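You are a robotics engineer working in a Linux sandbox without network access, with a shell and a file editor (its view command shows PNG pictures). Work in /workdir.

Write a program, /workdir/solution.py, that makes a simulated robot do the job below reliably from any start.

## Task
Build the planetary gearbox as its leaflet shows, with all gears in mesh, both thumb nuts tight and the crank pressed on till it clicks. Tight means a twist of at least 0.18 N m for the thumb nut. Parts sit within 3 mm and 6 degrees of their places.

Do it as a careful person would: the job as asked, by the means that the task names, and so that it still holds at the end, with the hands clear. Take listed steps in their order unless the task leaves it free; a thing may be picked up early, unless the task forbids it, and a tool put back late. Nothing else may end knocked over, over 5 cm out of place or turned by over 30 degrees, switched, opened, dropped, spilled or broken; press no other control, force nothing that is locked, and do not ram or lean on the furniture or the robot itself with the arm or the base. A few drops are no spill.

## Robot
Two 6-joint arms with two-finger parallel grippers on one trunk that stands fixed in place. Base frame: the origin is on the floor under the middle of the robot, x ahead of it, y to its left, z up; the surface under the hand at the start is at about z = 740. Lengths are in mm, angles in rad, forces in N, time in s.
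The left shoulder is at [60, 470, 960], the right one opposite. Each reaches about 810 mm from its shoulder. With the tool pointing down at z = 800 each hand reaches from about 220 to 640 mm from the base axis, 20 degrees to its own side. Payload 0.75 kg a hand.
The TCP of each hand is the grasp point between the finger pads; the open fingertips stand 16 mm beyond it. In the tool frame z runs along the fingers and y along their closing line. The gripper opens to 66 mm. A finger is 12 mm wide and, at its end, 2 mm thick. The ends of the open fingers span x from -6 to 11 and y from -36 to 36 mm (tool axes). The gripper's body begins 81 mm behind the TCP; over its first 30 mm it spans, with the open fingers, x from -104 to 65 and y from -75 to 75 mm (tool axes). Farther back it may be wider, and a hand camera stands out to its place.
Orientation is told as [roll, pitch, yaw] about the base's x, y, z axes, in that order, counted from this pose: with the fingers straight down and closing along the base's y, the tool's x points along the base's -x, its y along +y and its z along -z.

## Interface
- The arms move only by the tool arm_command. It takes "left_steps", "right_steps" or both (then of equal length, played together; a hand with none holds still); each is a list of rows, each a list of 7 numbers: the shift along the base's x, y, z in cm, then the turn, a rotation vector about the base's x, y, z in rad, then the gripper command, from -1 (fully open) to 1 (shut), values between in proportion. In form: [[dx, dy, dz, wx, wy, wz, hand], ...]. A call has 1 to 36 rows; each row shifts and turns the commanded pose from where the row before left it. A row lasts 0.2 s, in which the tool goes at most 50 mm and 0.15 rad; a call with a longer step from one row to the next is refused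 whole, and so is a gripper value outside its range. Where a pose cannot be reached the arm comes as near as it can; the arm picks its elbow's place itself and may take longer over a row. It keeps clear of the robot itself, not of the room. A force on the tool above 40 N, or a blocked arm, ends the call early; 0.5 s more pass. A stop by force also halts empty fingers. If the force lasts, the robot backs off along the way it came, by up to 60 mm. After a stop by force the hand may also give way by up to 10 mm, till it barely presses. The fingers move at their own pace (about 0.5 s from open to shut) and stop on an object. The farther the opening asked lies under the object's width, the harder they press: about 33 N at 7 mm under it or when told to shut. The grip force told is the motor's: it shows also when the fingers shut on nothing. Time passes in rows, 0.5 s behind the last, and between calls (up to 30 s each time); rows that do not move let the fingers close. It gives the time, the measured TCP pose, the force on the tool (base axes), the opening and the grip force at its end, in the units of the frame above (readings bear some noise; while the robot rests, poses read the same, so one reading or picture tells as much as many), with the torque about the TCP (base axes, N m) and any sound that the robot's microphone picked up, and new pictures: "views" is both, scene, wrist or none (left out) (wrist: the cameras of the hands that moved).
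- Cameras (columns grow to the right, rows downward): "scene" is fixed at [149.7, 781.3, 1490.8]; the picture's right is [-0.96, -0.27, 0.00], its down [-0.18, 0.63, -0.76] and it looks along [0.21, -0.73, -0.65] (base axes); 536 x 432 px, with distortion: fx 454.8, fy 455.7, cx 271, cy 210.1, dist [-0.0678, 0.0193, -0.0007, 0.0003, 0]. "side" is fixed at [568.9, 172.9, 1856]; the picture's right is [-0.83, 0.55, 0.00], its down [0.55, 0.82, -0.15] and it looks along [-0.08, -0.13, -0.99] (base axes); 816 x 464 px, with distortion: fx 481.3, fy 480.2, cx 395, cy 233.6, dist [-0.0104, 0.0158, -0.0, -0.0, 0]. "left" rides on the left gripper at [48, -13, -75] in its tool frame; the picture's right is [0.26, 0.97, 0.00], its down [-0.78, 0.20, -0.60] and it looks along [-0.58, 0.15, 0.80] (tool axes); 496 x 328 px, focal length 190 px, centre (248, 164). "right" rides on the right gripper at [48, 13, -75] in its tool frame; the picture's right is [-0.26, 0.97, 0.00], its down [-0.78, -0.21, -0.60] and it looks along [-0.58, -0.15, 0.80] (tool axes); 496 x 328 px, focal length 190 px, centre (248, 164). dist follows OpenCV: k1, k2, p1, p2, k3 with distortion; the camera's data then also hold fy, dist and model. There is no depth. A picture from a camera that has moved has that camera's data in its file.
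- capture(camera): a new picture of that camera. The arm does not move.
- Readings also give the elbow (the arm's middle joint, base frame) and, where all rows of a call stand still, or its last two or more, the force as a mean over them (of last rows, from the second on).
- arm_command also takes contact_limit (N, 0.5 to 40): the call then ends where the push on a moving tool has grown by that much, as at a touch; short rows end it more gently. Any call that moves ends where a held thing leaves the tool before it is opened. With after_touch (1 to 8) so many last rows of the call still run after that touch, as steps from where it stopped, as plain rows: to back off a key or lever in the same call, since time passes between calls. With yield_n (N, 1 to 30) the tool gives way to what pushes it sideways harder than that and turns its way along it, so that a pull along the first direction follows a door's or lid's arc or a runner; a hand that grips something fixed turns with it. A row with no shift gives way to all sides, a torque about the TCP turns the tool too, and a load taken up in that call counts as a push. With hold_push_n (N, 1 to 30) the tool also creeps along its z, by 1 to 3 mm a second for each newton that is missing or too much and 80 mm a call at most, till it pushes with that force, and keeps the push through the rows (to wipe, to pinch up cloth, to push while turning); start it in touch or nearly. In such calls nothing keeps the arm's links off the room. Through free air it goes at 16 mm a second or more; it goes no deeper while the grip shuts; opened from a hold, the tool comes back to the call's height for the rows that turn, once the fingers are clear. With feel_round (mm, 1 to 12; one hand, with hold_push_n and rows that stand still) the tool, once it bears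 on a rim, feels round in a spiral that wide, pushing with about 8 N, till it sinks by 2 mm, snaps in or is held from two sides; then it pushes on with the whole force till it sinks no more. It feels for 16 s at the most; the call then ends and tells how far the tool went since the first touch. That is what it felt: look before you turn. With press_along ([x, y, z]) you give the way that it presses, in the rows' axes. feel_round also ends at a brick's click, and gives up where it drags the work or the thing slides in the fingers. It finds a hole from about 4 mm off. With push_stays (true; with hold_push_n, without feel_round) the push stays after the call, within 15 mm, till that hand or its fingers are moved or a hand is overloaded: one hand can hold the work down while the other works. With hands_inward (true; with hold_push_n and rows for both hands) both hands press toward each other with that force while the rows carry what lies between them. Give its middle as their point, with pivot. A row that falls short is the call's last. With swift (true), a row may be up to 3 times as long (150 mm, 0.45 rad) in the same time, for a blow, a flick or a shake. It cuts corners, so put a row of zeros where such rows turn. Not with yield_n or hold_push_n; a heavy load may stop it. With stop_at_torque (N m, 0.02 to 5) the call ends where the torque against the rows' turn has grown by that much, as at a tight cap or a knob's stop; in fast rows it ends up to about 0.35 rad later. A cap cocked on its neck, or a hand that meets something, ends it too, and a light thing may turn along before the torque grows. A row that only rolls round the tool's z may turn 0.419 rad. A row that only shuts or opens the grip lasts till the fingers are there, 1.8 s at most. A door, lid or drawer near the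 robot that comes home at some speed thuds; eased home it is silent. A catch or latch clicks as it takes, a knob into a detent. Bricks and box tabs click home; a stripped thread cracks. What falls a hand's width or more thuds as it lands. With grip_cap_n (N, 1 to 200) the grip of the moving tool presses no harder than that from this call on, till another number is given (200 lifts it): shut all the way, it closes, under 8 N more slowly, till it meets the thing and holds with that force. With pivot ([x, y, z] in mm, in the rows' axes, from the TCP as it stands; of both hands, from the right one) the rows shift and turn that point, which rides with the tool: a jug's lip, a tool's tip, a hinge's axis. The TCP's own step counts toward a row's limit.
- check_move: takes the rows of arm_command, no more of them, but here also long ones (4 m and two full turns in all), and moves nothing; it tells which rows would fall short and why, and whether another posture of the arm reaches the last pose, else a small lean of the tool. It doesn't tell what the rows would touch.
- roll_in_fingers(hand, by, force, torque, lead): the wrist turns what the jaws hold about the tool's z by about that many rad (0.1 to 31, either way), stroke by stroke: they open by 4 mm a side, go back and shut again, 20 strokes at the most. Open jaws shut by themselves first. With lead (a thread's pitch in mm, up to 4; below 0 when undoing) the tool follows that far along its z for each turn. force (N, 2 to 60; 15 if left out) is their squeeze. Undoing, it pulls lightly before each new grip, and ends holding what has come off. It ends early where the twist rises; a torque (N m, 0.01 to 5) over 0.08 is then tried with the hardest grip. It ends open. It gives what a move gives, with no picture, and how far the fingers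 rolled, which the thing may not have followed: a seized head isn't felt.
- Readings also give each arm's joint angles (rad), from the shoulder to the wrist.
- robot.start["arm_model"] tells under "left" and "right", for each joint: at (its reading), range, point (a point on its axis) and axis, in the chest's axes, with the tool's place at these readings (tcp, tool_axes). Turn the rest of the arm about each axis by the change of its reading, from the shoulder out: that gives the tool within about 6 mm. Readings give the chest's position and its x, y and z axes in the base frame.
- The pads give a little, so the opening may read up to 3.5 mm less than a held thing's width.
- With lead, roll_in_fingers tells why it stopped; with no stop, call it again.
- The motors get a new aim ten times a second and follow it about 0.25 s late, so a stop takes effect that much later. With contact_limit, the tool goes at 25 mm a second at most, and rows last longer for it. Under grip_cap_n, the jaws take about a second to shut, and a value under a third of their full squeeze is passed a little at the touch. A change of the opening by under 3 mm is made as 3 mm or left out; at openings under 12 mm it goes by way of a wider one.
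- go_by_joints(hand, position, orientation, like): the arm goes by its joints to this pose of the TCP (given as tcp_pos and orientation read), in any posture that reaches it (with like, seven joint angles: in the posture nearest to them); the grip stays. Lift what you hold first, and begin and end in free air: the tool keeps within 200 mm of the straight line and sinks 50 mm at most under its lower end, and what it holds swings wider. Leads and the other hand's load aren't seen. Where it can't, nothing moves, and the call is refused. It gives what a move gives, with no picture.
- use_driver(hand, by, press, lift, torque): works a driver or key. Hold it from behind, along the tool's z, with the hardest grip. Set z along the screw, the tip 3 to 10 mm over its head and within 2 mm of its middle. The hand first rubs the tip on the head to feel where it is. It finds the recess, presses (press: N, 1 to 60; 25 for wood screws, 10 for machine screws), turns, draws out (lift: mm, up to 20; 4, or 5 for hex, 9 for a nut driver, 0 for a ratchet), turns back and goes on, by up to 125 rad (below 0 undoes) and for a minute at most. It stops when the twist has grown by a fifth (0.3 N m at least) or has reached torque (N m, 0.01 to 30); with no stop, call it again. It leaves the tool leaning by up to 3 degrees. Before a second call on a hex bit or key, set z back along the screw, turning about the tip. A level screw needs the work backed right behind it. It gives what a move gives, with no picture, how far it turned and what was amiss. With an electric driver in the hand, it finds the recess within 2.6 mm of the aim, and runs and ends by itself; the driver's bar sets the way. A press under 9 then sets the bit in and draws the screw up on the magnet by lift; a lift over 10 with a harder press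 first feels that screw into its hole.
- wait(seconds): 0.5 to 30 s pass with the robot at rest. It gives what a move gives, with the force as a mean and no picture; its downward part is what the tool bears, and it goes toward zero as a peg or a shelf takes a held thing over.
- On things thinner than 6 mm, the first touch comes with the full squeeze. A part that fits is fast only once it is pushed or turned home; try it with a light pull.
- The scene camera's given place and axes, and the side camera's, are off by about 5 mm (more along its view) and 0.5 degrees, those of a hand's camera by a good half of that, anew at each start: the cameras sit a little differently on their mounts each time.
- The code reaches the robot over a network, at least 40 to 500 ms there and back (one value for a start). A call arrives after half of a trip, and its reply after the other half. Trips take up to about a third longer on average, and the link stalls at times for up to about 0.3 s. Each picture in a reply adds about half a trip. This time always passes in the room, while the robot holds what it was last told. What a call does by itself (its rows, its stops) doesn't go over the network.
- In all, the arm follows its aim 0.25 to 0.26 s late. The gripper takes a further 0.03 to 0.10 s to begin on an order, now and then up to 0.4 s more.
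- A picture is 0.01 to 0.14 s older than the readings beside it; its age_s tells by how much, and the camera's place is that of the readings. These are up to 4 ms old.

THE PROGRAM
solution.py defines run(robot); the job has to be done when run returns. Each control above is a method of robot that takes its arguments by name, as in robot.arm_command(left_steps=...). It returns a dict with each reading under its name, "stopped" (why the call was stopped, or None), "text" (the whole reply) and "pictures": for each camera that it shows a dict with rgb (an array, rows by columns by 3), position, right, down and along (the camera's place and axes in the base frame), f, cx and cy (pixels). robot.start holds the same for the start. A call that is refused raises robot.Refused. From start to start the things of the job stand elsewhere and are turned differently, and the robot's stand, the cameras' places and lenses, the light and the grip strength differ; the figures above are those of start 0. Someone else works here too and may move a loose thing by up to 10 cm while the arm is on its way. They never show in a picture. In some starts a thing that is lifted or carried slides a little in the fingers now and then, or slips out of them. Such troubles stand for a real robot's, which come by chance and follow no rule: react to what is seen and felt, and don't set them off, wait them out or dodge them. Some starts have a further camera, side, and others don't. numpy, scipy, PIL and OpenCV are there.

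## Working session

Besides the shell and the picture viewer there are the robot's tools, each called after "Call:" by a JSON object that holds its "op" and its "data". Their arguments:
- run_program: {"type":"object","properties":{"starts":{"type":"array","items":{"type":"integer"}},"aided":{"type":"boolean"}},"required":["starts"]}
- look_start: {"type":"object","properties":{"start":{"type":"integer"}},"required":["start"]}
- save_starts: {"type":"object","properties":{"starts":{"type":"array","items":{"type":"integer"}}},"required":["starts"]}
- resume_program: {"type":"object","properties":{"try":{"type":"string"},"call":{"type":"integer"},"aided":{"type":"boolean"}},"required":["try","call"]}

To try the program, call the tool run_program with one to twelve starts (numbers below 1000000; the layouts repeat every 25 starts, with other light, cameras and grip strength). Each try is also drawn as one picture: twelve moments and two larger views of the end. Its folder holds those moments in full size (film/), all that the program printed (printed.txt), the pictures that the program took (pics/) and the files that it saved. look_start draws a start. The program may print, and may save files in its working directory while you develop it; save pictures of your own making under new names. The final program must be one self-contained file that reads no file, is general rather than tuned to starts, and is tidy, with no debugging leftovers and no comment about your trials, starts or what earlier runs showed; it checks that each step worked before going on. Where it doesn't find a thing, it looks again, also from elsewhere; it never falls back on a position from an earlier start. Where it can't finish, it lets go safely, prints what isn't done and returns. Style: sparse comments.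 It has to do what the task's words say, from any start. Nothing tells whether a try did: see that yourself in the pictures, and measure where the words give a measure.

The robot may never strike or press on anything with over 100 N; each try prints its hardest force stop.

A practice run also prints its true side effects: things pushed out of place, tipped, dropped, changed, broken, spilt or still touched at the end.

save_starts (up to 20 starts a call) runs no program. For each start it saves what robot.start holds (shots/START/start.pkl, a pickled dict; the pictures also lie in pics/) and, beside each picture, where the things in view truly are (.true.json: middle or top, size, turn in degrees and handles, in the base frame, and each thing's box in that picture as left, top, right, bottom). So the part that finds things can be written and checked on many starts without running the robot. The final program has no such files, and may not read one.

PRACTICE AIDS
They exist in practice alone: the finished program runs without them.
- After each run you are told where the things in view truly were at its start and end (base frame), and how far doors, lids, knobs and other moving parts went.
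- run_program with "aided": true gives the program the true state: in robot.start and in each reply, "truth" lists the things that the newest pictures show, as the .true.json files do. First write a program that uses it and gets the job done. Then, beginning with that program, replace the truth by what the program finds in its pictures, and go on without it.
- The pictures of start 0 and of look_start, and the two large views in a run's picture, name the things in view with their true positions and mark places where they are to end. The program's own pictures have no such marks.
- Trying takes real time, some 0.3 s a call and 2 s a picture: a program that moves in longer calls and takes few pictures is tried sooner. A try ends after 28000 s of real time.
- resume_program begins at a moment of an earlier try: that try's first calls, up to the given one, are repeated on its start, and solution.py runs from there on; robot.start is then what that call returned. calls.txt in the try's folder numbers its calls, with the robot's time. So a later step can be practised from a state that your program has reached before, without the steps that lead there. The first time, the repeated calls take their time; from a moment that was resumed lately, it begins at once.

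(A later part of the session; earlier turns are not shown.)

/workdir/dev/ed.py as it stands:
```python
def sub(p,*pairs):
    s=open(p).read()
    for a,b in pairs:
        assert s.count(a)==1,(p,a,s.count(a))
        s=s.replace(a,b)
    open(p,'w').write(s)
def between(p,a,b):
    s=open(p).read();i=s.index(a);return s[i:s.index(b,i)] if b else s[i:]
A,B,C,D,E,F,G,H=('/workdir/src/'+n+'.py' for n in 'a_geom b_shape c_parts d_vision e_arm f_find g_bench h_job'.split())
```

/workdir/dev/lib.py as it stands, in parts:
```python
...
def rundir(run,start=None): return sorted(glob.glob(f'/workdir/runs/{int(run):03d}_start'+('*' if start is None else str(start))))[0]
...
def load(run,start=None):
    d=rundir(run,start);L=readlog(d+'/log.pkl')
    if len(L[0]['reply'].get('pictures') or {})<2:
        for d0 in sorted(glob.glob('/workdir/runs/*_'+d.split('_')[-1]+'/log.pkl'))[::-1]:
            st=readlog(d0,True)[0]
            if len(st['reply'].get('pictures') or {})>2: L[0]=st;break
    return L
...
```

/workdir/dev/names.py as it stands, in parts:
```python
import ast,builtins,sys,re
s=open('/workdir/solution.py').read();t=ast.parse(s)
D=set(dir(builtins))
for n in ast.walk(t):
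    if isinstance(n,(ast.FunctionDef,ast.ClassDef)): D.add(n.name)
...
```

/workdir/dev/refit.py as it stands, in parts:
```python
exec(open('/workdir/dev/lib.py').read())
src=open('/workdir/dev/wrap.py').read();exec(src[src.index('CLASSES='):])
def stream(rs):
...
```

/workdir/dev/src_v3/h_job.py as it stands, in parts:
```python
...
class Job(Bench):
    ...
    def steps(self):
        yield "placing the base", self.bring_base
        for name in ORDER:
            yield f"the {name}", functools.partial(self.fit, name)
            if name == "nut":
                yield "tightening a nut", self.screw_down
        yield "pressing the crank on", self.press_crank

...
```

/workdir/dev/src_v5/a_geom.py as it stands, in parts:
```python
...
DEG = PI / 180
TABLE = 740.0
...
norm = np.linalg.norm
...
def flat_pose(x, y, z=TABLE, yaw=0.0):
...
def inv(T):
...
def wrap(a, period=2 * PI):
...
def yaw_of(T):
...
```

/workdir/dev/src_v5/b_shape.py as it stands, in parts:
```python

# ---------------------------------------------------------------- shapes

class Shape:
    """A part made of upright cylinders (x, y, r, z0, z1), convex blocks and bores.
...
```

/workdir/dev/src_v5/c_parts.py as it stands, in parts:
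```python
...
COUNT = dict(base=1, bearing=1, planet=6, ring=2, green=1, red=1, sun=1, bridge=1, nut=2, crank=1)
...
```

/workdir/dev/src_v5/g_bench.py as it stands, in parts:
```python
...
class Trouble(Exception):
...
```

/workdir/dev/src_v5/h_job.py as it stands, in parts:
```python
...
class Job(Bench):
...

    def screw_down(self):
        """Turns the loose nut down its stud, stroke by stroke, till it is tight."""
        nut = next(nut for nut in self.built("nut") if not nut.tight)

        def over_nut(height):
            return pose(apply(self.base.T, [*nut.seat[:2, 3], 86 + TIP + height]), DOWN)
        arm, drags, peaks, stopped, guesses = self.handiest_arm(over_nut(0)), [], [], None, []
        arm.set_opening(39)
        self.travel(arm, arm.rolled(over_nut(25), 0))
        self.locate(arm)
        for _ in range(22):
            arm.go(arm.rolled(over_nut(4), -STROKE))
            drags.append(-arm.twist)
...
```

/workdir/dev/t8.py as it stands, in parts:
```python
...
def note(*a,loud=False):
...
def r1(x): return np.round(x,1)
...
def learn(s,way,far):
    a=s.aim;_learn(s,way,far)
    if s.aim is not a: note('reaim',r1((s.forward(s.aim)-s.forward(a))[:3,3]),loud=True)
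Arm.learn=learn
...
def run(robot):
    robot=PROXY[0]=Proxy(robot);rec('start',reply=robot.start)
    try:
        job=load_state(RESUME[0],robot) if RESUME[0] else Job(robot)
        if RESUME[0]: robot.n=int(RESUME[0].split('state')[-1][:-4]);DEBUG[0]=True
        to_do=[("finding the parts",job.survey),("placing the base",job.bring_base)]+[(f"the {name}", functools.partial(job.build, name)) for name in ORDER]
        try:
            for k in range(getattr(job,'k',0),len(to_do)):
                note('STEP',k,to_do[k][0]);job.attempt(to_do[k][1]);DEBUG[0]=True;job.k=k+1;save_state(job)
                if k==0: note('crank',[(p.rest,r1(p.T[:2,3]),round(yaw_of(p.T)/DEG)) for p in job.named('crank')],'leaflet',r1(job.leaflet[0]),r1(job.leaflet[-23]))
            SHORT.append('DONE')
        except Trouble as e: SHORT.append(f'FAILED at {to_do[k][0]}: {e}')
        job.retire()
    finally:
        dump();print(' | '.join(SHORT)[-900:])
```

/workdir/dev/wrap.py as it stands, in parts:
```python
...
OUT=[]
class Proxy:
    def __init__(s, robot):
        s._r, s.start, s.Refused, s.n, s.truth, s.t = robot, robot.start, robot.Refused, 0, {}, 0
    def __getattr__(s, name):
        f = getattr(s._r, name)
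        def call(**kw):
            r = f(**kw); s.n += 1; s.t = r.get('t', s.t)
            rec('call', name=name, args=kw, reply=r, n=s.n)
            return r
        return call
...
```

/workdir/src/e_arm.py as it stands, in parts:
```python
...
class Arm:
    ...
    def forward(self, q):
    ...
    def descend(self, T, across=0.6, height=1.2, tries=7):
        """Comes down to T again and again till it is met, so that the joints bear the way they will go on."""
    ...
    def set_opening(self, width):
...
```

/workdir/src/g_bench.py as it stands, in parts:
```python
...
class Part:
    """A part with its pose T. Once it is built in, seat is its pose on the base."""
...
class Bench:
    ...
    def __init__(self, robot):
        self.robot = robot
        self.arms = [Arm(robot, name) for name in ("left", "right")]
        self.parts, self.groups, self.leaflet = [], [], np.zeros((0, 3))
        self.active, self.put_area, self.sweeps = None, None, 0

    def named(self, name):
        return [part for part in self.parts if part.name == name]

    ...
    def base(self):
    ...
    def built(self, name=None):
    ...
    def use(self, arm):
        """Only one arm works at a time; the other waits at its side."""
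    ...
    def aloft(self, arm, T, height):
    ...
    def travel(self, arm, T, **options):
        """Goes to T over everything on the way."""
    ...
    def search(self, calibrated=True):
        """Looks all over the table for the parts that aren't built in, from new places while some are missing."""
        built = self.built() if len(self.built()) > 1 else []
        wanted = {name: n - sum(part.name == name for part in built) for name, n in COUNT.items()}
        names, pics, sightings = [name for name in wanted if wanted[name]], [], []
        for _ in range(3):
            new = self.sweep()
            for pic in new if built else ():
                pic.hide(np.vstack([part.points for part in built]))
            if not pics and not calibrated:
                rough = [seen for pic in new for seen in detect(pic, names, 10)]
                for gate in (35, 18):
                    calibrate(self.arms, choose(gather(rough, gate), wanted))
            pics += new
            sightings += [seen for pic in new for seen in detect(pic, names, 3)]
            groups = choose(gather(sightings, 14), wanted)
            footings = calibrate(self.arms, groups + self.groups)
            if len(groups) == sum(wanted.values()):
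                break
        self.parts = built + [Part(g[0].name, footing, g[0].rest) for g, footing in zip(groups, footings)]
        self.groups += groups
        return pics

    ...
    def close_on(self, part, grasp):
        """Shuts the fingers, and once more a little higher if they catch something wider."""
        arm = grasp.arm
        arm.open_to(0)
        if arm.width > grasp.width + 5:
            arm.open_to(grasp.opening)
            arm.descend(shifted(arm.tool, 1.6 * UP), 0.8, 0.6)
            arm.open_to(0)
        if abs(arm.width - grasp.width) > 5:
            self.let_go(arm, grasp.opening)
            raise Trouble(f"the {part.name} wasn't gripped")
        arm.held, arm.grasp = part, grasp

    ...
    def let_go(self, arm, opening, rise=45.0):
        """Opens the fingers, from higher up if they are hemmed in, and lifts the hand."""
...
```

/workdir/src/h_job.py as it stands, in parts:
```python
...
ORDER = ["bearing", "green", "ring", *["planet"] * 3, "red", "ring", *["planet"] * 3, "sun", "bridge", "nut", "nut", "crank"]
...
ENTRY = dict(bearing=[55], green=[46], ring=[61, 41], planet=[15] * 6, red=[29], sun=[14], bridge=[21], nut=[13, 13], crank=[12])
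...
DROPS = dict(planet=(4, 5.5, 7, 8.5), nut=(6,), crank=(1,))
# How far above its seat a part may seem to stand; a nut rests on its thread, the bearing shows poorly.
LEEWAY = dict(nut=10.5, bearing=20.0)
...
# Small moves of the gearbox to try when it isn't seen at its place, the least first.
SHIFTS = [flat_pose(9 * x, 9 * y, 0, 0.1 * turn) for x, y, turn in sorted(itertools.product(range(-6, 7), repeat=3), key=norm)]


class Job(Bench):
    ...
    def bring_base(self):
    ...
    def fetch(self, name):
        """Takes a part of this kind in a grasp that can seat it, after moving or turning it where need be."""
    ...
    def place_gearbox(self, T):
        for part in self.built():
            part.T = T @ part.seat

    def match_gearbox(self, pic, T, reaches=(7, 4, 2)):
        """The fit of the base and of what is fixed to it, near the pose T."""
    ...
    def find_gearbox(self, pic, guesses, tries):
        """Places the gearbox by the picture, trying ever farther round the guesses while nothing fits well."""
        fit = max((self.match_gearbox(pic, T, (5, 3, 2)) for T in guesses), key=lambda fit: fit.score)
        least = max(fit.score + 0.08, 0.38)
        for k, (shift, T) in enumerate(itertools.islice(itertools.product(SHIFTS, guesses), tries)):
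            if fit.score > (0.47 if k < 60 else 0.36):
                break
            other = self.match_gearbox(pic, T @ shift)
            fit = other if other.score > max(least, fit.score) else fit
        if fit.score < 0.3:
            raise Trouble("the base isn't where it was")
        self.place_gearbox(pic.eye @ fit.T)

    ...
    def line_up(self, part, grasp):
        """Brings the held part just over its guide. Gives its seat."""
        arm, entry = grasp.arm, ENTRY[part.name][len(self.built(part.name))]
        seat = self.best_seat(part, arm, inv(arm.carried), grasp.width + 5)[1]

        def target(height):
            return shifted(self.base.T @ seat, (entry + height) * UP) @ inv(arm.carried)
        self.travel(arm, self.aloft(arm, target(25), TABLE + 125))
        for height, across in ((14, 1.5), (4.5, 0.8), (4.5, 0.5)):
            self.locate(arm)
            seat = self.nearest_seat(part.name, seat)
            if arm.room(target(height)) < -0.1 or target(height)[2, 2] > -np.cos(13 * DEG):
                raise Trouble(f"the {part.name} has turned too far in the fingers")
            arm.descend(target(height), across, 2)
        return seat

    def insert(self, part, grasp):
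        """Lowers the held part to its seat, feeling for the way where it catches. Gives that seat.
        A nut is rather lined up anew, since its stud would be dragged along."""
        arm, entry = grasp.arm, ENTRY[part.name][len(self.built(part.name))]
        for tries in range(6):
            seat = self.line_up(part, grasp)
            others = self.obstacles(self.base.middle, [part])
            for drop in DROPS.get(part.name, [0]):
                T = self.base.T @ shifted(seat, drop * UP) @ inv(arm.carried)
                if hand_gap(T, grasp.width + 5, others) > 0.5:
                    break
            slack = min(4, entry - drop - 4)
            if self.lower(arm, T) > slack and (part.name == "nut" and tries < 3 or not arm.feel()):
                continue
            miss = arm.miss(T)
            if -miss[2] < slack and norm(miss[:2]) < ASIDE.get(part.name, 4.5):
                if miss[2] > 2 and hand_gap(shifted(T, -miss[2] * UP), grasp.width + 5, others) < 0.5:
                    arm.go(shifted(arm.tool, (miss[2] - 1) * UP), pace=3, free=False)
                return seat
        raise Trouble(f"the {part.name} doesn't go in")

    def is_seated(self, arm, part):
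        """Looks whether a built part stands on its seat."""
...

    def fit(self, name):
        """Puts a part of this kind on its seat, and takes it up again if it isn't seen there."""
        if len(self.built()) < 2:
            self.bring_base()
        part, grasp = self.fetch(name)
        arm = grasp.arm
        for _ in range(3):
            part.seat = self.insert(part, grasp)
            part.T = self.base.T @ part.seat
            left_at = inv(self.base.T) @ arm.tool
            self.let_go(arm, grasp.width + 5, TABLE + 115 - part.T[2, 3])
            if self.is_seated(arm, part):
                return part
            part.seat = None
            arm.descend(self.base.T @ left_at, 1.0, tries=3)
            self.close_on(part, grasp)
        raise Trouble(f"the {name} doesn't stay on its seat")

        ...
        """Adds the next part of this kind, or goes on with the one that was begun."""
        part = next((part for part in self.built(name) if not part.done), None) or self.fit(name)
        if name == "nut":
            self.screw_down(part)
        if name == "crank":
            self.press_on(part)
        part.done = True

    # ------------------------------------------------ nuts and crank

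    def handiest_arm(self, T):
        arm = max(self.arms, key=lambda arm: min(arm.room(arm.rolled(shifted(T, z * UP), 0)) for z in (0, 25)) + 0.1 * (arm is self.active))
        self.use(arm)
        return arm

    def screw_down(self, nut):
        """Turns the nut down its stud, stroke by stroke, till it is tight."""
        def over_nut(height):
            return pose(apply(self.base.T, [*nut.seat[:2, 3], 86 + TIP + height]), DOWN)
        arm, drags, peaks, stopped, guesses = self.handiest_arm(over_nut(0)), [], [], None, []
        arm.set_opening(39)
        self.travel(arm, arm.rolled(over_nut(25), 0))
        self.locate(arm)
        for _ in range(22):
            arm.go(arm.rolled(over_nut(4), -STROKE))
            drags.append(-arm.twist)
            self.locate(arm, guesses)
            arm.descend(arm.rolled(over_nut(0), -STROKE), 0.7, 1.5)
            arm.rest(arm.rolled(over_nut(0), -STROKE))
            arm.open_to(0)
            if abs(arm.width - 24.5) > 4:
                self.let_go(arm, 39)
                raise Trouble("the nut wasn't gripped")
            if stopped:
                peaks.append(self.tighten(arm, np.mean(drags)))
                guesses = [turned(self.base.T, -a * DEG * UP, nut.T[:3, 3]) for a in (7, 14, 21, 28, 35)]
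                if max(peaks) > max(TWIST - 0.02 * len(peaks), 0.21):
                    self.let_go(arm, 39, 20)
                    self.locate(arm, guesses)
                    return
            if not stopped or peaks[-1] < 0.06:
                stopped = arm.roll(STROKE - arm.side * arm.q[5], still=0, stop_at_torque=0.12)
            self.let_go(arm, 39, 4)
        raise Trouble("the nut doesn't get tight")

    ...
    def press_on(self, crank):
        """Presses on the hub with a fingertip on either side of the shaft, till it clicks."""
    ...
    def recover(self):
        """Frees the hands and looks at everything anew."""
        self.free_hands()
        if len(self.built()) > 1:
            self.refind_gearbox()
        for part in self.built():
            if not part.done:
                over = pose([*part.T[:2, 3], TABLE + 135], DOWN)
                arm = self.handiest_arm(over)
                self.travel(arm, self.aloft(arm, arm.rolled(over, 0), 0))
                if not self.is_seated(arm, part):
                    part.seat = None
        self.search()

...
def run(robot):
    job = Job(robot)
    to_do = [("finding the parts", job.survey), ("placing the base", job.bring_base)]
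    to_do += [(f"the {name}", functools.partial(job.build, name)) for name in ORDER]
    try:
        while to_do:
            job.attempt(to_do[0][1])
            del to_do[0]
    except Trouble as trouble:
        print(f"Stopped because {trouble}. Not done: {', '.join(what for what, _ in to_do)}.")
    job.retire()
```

View /workdir/dev/v/a.png

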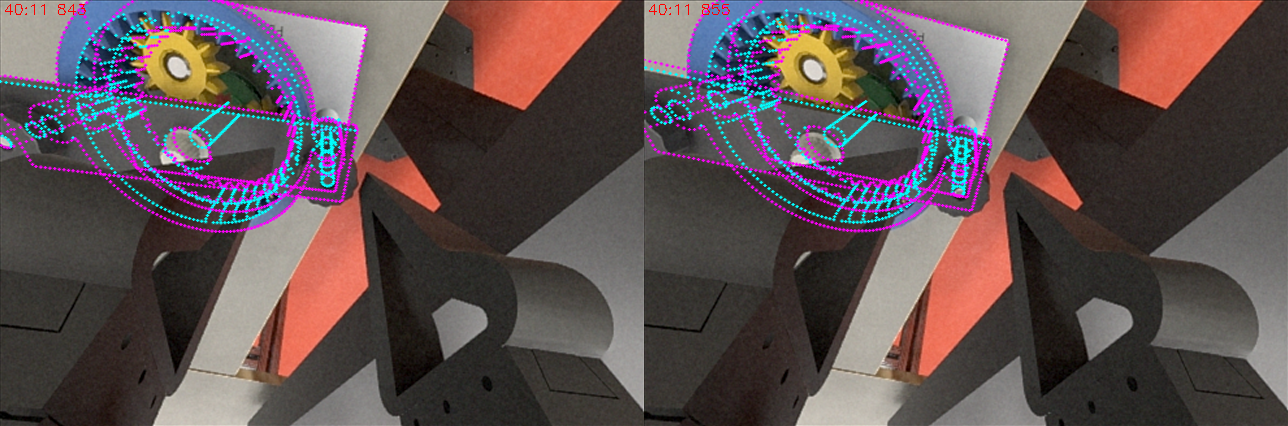

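```bash
cd /workdir; cat src/d_vision.py; python3 - <<'E'
exec(open('/workdir/dev/lib.py').read())
f=open(rundir(40,11)+'/log.pkl','rb');F={}
while True:
    e=pickle.load(f)
    if e['kind']=='call' and e['n']>856: break
    if e['kind']=='fit' and e['who']=='match_gearbox' and e['n'] in(843,855): F.setdefault(e['n'],[]).append(e)
    if e['kind']=='call' and e['n'] in(843,855): print({k:v for k,v in e['reply']['pictures']['left'].items() if k in('age_s','position')})
for n,L in F.items():
    for e in L[:1]+sorted(L,key=lambda e:-e['score'])[:4]:
        W=e['eye']@e['T'];W0=e['eye']@e['T0'];print(n,round(e['score'],2),round(e['share'],2),W0[:3,3],round(yaw_of(W0)/DEG,1),'->',W[:3,3],round(yaw_of(W)/DEG,1),W[:2,2]/DEG)
E
```

```text
# ---------------------------------------------------------------- pictures

def ramp(x, low, high):
    return np.clip((x - low) / (high - low), 0, 1)


def sample(image, uv):
    flat = uv.reshape(len(uv), -1, 2).astype(np.float32)
    out = cv2.remap(image, flat, None, cv2.INTER_LINEAR, borderMode=cv2.BORDER_REPLICATE)
    return out.reshape(uv.shape[:-1] + image.shape[2:])


def slopes(image):
    return np.dstack([cv2.Sobel(image, cv2.CV_32F, 1, 0), cv2.Sobel(image, cv2.CV_32F, 0, 1)]) / 8


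class Picture:
    """A picture, white balanced so that the table top reads 1."""

    def __init__(self, shot):
        self.shot, self.arm, self.q = shot, None, None
        self.read = pose(shot["position"], np.c_[shot["right"], shot["down"], shot["along"]])
        self.f, self.centre = shot["f"], np.array([shot["cx"], shot["cy"]]) - 0.5
        self.raw = shot["rgb"].astype(np.float32)
        self.size = np.array(self.raw.shape[1::-1])
        self.free = np.ones(self.raw.shape[:2], np.float32)
        self.balance(self.raw[::3, ::3].reshape(-1, 3))

    def balance(self, pixels):
        level = pixels.mean(1)
        grey = pixels[(np.ptp(pixels, axis=1) < 0.22 * level) & (level > 75) & (level < 235)]
        self.rgb = self.raw / (np.median(grey, 0) if len(grey) > 100 else np.full(3, 150, np.float32))
        self._paints = {}

    @property
    def eye(self):
        return self.arm.eye(self.q)

    def project(self, Q):
        return Q[..., :2] / np.maximum(Q[..., 2:], 1.0) * self.f + self.centre

    def rays(self, uv):
        uv = (np.asarray(uv, float) - self.centre) / self.f
        return unit(np.concatenate([uv, np.ones(uv.shape[:-1] + (1,))], -1))

    def inside(self, uv, margin=2):
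        return ((uv > margin) & (uv < self.size - 1 - margin)).all(-1)

    def hide(self, points):
        uv = self.project(apply(inv(self.eye), points))
        cv2.fillConvexPoly(self.free, cv2.convexHull(np.clip(uv, -3000, 3000).astype(np.int32)), 0)

    def paint(self, name):
        """How much each pixel looks like that paint, from 0 to 1."""
        if name not in self._paints:
            r, g, b = cv2.split(cv2.GaussianBlur(self.rgb, (0, 0), 0.6))
            top = np.maximum(np.maximum(r, g), b) + 0.08
            low = np.minimum(np.minimum(r, g), b)
            hue, tint = (g - b) / np.maximum(r - b, 0.02), (top - 0.08 - low) / top
            self._paints[name] = {
                "yellow": lambda: ramp((r - b) / top, 0.18, 0.38) * ramp(hue, 0.48, 0.6) * ramp(hue, 1.2, 1.05),
                "orange": lambda: ramp((r - b) / top, 0.25, 0.45) * ramp(hue, 0.15, 0.24) * ramp(hue, 0.58, 0.48),
                "red": lambda: ramp((r - g) / top, 0.15, 0.33) * ramp(hue, 0.24, 0.14),
                "green": lambda: ramp((g - r) / top, 0.12, 0.28) * ramp((g - b) / top, 0.08, 0.18),
                "blue": lambda: ramp((b - r) / top, 0.2, 0.38) * ramp((b - g) / top, 0.1, 0.2),
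                "black": lambda: ramp(top, 0.9, 0.65) * ramp(tint, 0.4, 0.25),
                "paper": lambda: ramp(low, 1.12, 1.3),
                "table": lambda: ramp(low, 0.5, 0.65) * ramp(low, 1.35, 1.18) * ramp(tint, 0.25, 0.15),
                "metal": lambda: cv2.dilate(ramp(norm(slopes(g), axis=2), 0.012, 0.04), np.ones((3, 3)))
                * ramp(cv2.blur(tint, (5, 5)), 0.26, 0.16) * ramp(cv2.blur(g, (7, 7)), 0.55, 0.7),
            }[name.split()[-1]]().astype(np.float32)
        return self._paints[name]


class Edges:
    """The places across a model's edges where the picture has an edge."""
    STEP, PEAKS = 0.5, 4

    def __init__(self, pic, T, parts, screens, reach):
        eye, found, whole = inv(T)[:3, 3], [], 1
        for shape, place in parts:
            P, along, out, border = shape.outline(apply(inv(place), eye))
            P, along, out = apply(place, P), along @ place[:3, :3].T, out @ place[:3, :3].T
            Q, whole = apply(T, P), whole + len(P)
            uv = pic.project(Q)
            keep = pic.inside(uv, 3) & (Q[:, 2] > 15)
            if keep.any():
                keep &= sample(pic.free, uv[:, None])[:, 0] > 0.5
            for other, spot in [*parts, *screens]:
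                if spot is not place and keep.any():
                    back = inv(spot)
                    keep[keep] = ~other.blocks_rays(apply(back, eye), apply(back, P[keep] + 0.7 * out[keep]))
            if keep.any():
                P, uv = P[keep], uv[keep]
                t = unit(pic.project(apply(T, P + 0.1 * along[keep])) - uv)
                n = t[:, ::-1] * [1, -1]
                n *= np.sign(((pic.project(apply(T, P + 0.1 * out[keep])) - uv) * n).sum(1) + 1e-9)[:, None]
                found.append((P, uv, n, *self._peaks(pic, uv, n, t, reach, shape.paint, border[keep])))
        self.count = sum(len(f[0]) for f in found)
        self.share = self.count / whole
        if found:
            self.P, self.uv, self.n, self.at, self.power, self.worth = map(np.concatenate, zip(*found))

    def _peaks(self, pic, uv, n, t, reach, paint, border):
        s = np.arange(-reach - 2, reach + 2.1, self.STEP)
        line = uv[:, None] + s[:, None] * n[:, None]
        colour = sum(sample(pic.rgb, line + k * t[:, None]) for k in (-0.7, 0, 0.7)) / 3
        slope = norm(colour[:, 2:] - colour[:, :-2], axis=2) / (2 * self.STEP * np.sqrt(3))
        slope = cv2.GaussianBlur(slope, (5, 1), 0.9)[:, 2:-2]
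        power = slope ** 2 / (slope ** 2 + (0.035 * (colour[:, 3:-3].mean(2) + 0.3)) ** 2)
        worth = np.ones(len(uv))
        if paint not in (None, "glossy black"):
            like = sample(pic.paint(paint), line)
            within, beyond = like[:, :-6], like[:, 6:]
            power *= np.where(border[:, None], 0.05 + 0.95 * within * (1 - 0.75 * beyond),
                              0.05 + 0.95 * np.maximum(within, beyond))
            worth[~border] = 0.6
        power *= (sample(pic.free, line[:, 3:-3]) > 0.5) & pic.inside(line[:, 3:-3], 1)
        a, b, c = slope[:, :-2], slope[:, 1:-1], slope[:, 2:]
        power = power[:, 1:-1] * ((b > a) & (b >= c)) * (0.5 + 0.5 * b / (b.max(1, keepdims=True) + 1e-6))
        at = s[4:-4] + self.STEP * np.clip(0.5 * (a - c) / np.minimum(a - 2 * b + c, -1e-9), -1, 1)
        best = np.argsort(-power, axis=1)[:, :self.PEAKS]
        return np.take_along_axis(at, best, 1), np.take_along_axis(power, best, 1), worth

    def pull(self, pic, T, width):
        """Residuals across the edges at pose T, their weights and their Jacobian."""
        Q = apply(T, self.P)
        gap = self.at - ((pic.project(Q) - self.uv) * self.n).sum(1)[:, None]
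        w = self.power * np.exp(-0.5 * (gap / width) ** 2)
        mass = w.sum(1)
        residual = (w * gap).sum(1) / (mass + 1e-9)
        g = np.c_[self.n, -(self.n * Q[:, :2]).sum(1) / Q[:, 2]] * (pic.f / Q[:, 2:]) @ T[:3, :3]
        return residual, self.worth * 1.2 * mass / (mass + 0.2), np.c_[g, np.cross(self.P, g)], w.max(1)


class Fit:
    def __init__(self, T, score=0.0, count=0, share=0.0, info=None):
        self.T, self.score, self.count, self.share = T, score, count, share
        self.info = np.zeros((6, 6)) if info is None else info


def fit_pose(pic, parts, T, spread, screens=(), reaches=(8, 4, 2), prior=None):
    """Fits rigidly joined (shape, place) parts to a picture. T takes their frame to the
    camera's; spread is its doubt in mm and rad along their axes. The screens, given in
    the camera's frame, only hide."""
    prior = T if prior is None else prior
    stiff = np.diag(np.asarray(spread, float) ** -2.0)
    for reach in reaches:
        edges = Edges(pic, T, parts, [(s, inv(T) @ place) for s, place in screens], reach + 1)
        if edges.count < 12:
            return Fit(T)
        for width in np.maximum(reach * np.array([0.6, 0.6, 0.5, 0.4, 0.3, 0.3]), 0.7):
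            r, w, J, near = edges.pull(pic, T, width)
            w = w / (1 + 0.4 * width ** 2)
            info = J.T @ (J * w[:, None])
            T = nudged(T, np.linalg.solve(info + stiff, J.T @ (w * r) + stiff @ offset(T, prior)))
    near = edges.pull(pic, T, 0.9)[3]
    return Fit(T, float(np.average(near, weights=edges.worth)), edges.count, edges.share, info)

{'position': array([304.1, -44.3, 920.2]), 'age_s': 0.025}
{'position': array([299. , -44.3, 917. ]), 'age_s': 0.038}
843 0.64 0.24 [334.83  11.56 739.76] 16.3 -> [333.42  11.23 740.17] 15.7 [-0.    0.27]
843 0.64 0.24 [334.83  11.56 739.76] 16.3 -> [333.42  11.23 740.17] 15.7 [-0.    0.27]
855 0.28 0.22 [333.42  11.22 740.14] 15.7 -> [331.62  14.46 739.11] 15.7 [ 0.91 -1.32]
855 0.36 0.23 [333.42  11.22 740.14] 10.0 -> [332.88  13.51 737.84] 11.1 [0.06 0.18]
855 0.34 0.22 [333.42  11.22 740.14] 15.7 -> [331.39  14.96 739.78] 15.2 [ 0.73 -1.4 ]
855 0.3 0.22 [342.09  13.66 740.13] 10.0 -> [340.67  15.71 737.82] 11.9 [ 0.41 -1.21]
855 0.28 0.22 [333.42  11.22 740.14] 15.7 -> [331.62  14.46 739.11] 15.7 [ 0.91 -1.32]
```

```bash
cd /workdir; cp -r src dev/src_v6; python3 - <<'E'
exec(open('dev/ed.py').read())
sub(B,("\n# ---------------------------------------------------------------- shapes","\n\n# ---------------------------------------------------------------- shapes"))
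sub(G,("""        wanted = {name: n - sum(part.name == name for part in built) for name, n in COUNT.items()}
""","""        done = [part for part in built if part.done]
        wanted = {name: n - sum(part.name == name for part in done) for name, n in COUNT.items()}
"""),
("self.parts = built + [Part(","self.parts = done + [Part("),
("""        self.active, self.put_area, self.sweeps = None, None, 0
""","""        self.active, self.put_area, self.sweeps = None, None, 0
        # The part that was last taken to the gearbox, its grasp, its seat and the tool's pose on the base.
        self.latest = None
"""))
sub(H,
("""SHIFTS = [flat_pose(9 * x, 9 * y, 0, 0.1 * turn) for x, y, turn in sorted(itertools.product(range(-6, 7), repeat=3), key=norm)]
""","""SHIFTS = [flat_pose(step * x, step * y, 0, step * turn / 90) for step, most in ((4.5, 1), (9, 6))
          for x, y, turn in sorted(itertools.product(range(-most, most + 1), repeat=3), key=norm)]
"""),
("""        least = max(fit.score + 0.08, 0.38)
""","""        least = max(fit.score + 0.08, 0.33)
"""),
("""            fit = other if other.score > max(least, fit.score) else fit
""","""            if other.score > max(least, fit.score):
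                fit = max(other, self.match_gearbox(pic, pic.eye @ other.T), key=lambda fit: fit.score)
"""),
("""        self.travel(arm, self.aloft(arm, target(25), TABLE + 125))
""","""        self.latest = part, grasp, seat, inv(self.base.T) @ target(0)
        self.travel(arm, self.aloft(arm, target(25), TABLE + 125))
"""),
("""            slack = min(4, entry - drop - 4)
""","""            slack = min(4, GUIDED - drop)
"""),
("""        arm, entry = grasp.arm, ENTRY[part.name][len(self.built(part.name))]
        for tries in range(6):
""","""        arm = grasp.arm
        for tries in range(6):
"""),
("""# How far above its seat a part may seem""","""# No higher above its seat than this, any part is safely on its guide.
GUIDED = 9.0
# How far above its seat a part may seem"""),
(between(H,"    def fit(self, name):","    # ------------------------------------------------ nuts and crank"),
'''    def set_in(self, part, grasp):
        """Lets the held part go on its seat, and lifts the hand to where it sees the gearbox."""
        part.seat = self.insert(part, grasp)
        part.T = self.base.T @ part.seat
        self.latest = part, grasp, part.seat, inv(self.base.T) @ grasp.arm.tool
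        self.let_go(grasp.arm, grasp.width + 5, 115 - part.seat[2, 3])

    def come_back(self):
        """Goes over the latest part again; it isn't on the table, so it is still on the gearbox."""
        part, grasp, seat, left_at = self.latest
        part.seat, part.T = seat, self.base.T @ seat
        self.parts.append(part)
        self.use(grasp.arm)
        grasp.arm.set_opening(grasp.width + 5)
        self.travel(grasp.arm, self.aloft(grasp.arm, self.base.T @ left_at, TABLE + 140))

    def fit(self, name):
        """Puts a part of this kind on its seat, and takes it up again if it isn't seen there."""
        if len(self.built()) < 2:
            self.bring_base()
        if self.latest and not self.latest[0].done and len(self.named(name)) < COUNT[name]:
            self.come_back()
        else:
            self.set_in(*self.fetch(name))
        for _ in range(3):
            part, grasp, _, left_at = self.latest
            if self.is_seated(grasp.arm, part):
                return part
            grasp.arm.descend(self.base.T @ left_at, 1.0, tries=3)
            self.close_on(part, grasp)
            part.seat = None
            self.set_in(part, grasp)
        raise Trouble(f"the {name} doesn't stay on its seat")

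    def build(self, name):
        part = self.fit(name)
        if name == "crank":
            self.press_on(part)
        part.done = True

'''),
('''    def screw_down(self, nut):
        """Turns the nut down its stud, stroke by stroke, till it is tight."""
''','''    def screw_down(self):
        """Turns the latest nut down its stud, stroke by stroke, till it is tight."""
        nut = self.latest[0]

'''),
(between(H,"        for part in self.built():\n            if not part.done:","        self.search()"),""),
('''    to_do += [(f"the {name}", functools.partial(job.build, name)) for name in ORDER]
''','''    for name in ORDER:
        to_do += [(f"the {name}", functools.partial(job.build, name))] + [("tightening the nut", job.screw_down)] * (name == "nut")
'''))
sub('dev/t8.py',("""+[(f"the {name}", functools.partial(job.build, name)) for name in ORDER]
""","""
        for name in ORDER: to_do+=[(f"the {name}", functools.partial(job.build, name))]+[("tightening the nut", job.screw_down)]*(name=="nut")
"""),
("note('reaim',r1((s.forward(s.aim)-s.forward(a))[:3,3]),loud=True)","d=(s.forward(s.aim)-s.forward(a))[:3,3];note('reaim',r1(d),loud=norm(d)>20)"),
("        except Trouble as e: SHORT","        except Abort: SHORT.append('ABORTED at '+to_do[k][0]);return\n        except Trouble as e: SHORT"))
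sub('dev/wrap.py',("            r = f(**kw); s.n += 1;","            if s.n>LIMIT[0]: raise Abort()\n            r = f(**kw); s.n += 1;"),("class Proxy:","class Abort(Exception): pass\nLIMIT=[1700]\nclass Proxy:"))
E
grep -n "held.*carried\|arm.carried =" src/g_bench.py | head; dev/mk.sh; python3 dev/names.py; dev/mk.sh dev/wrap.py dev/t8.py
```

```text
251:        arm.carried = arm.gripped = inv(arm.tool) @ arm.taken_from
297:            arm.carried = arm.gripped = arm.mount @ slid.T @ held[0][1]
299:            arm.carried = arm.mount @ fit.T @ held[0][1]
1786 solution.py
undefined set()
attrs set()
unused ['run']
1925 solution.py
```

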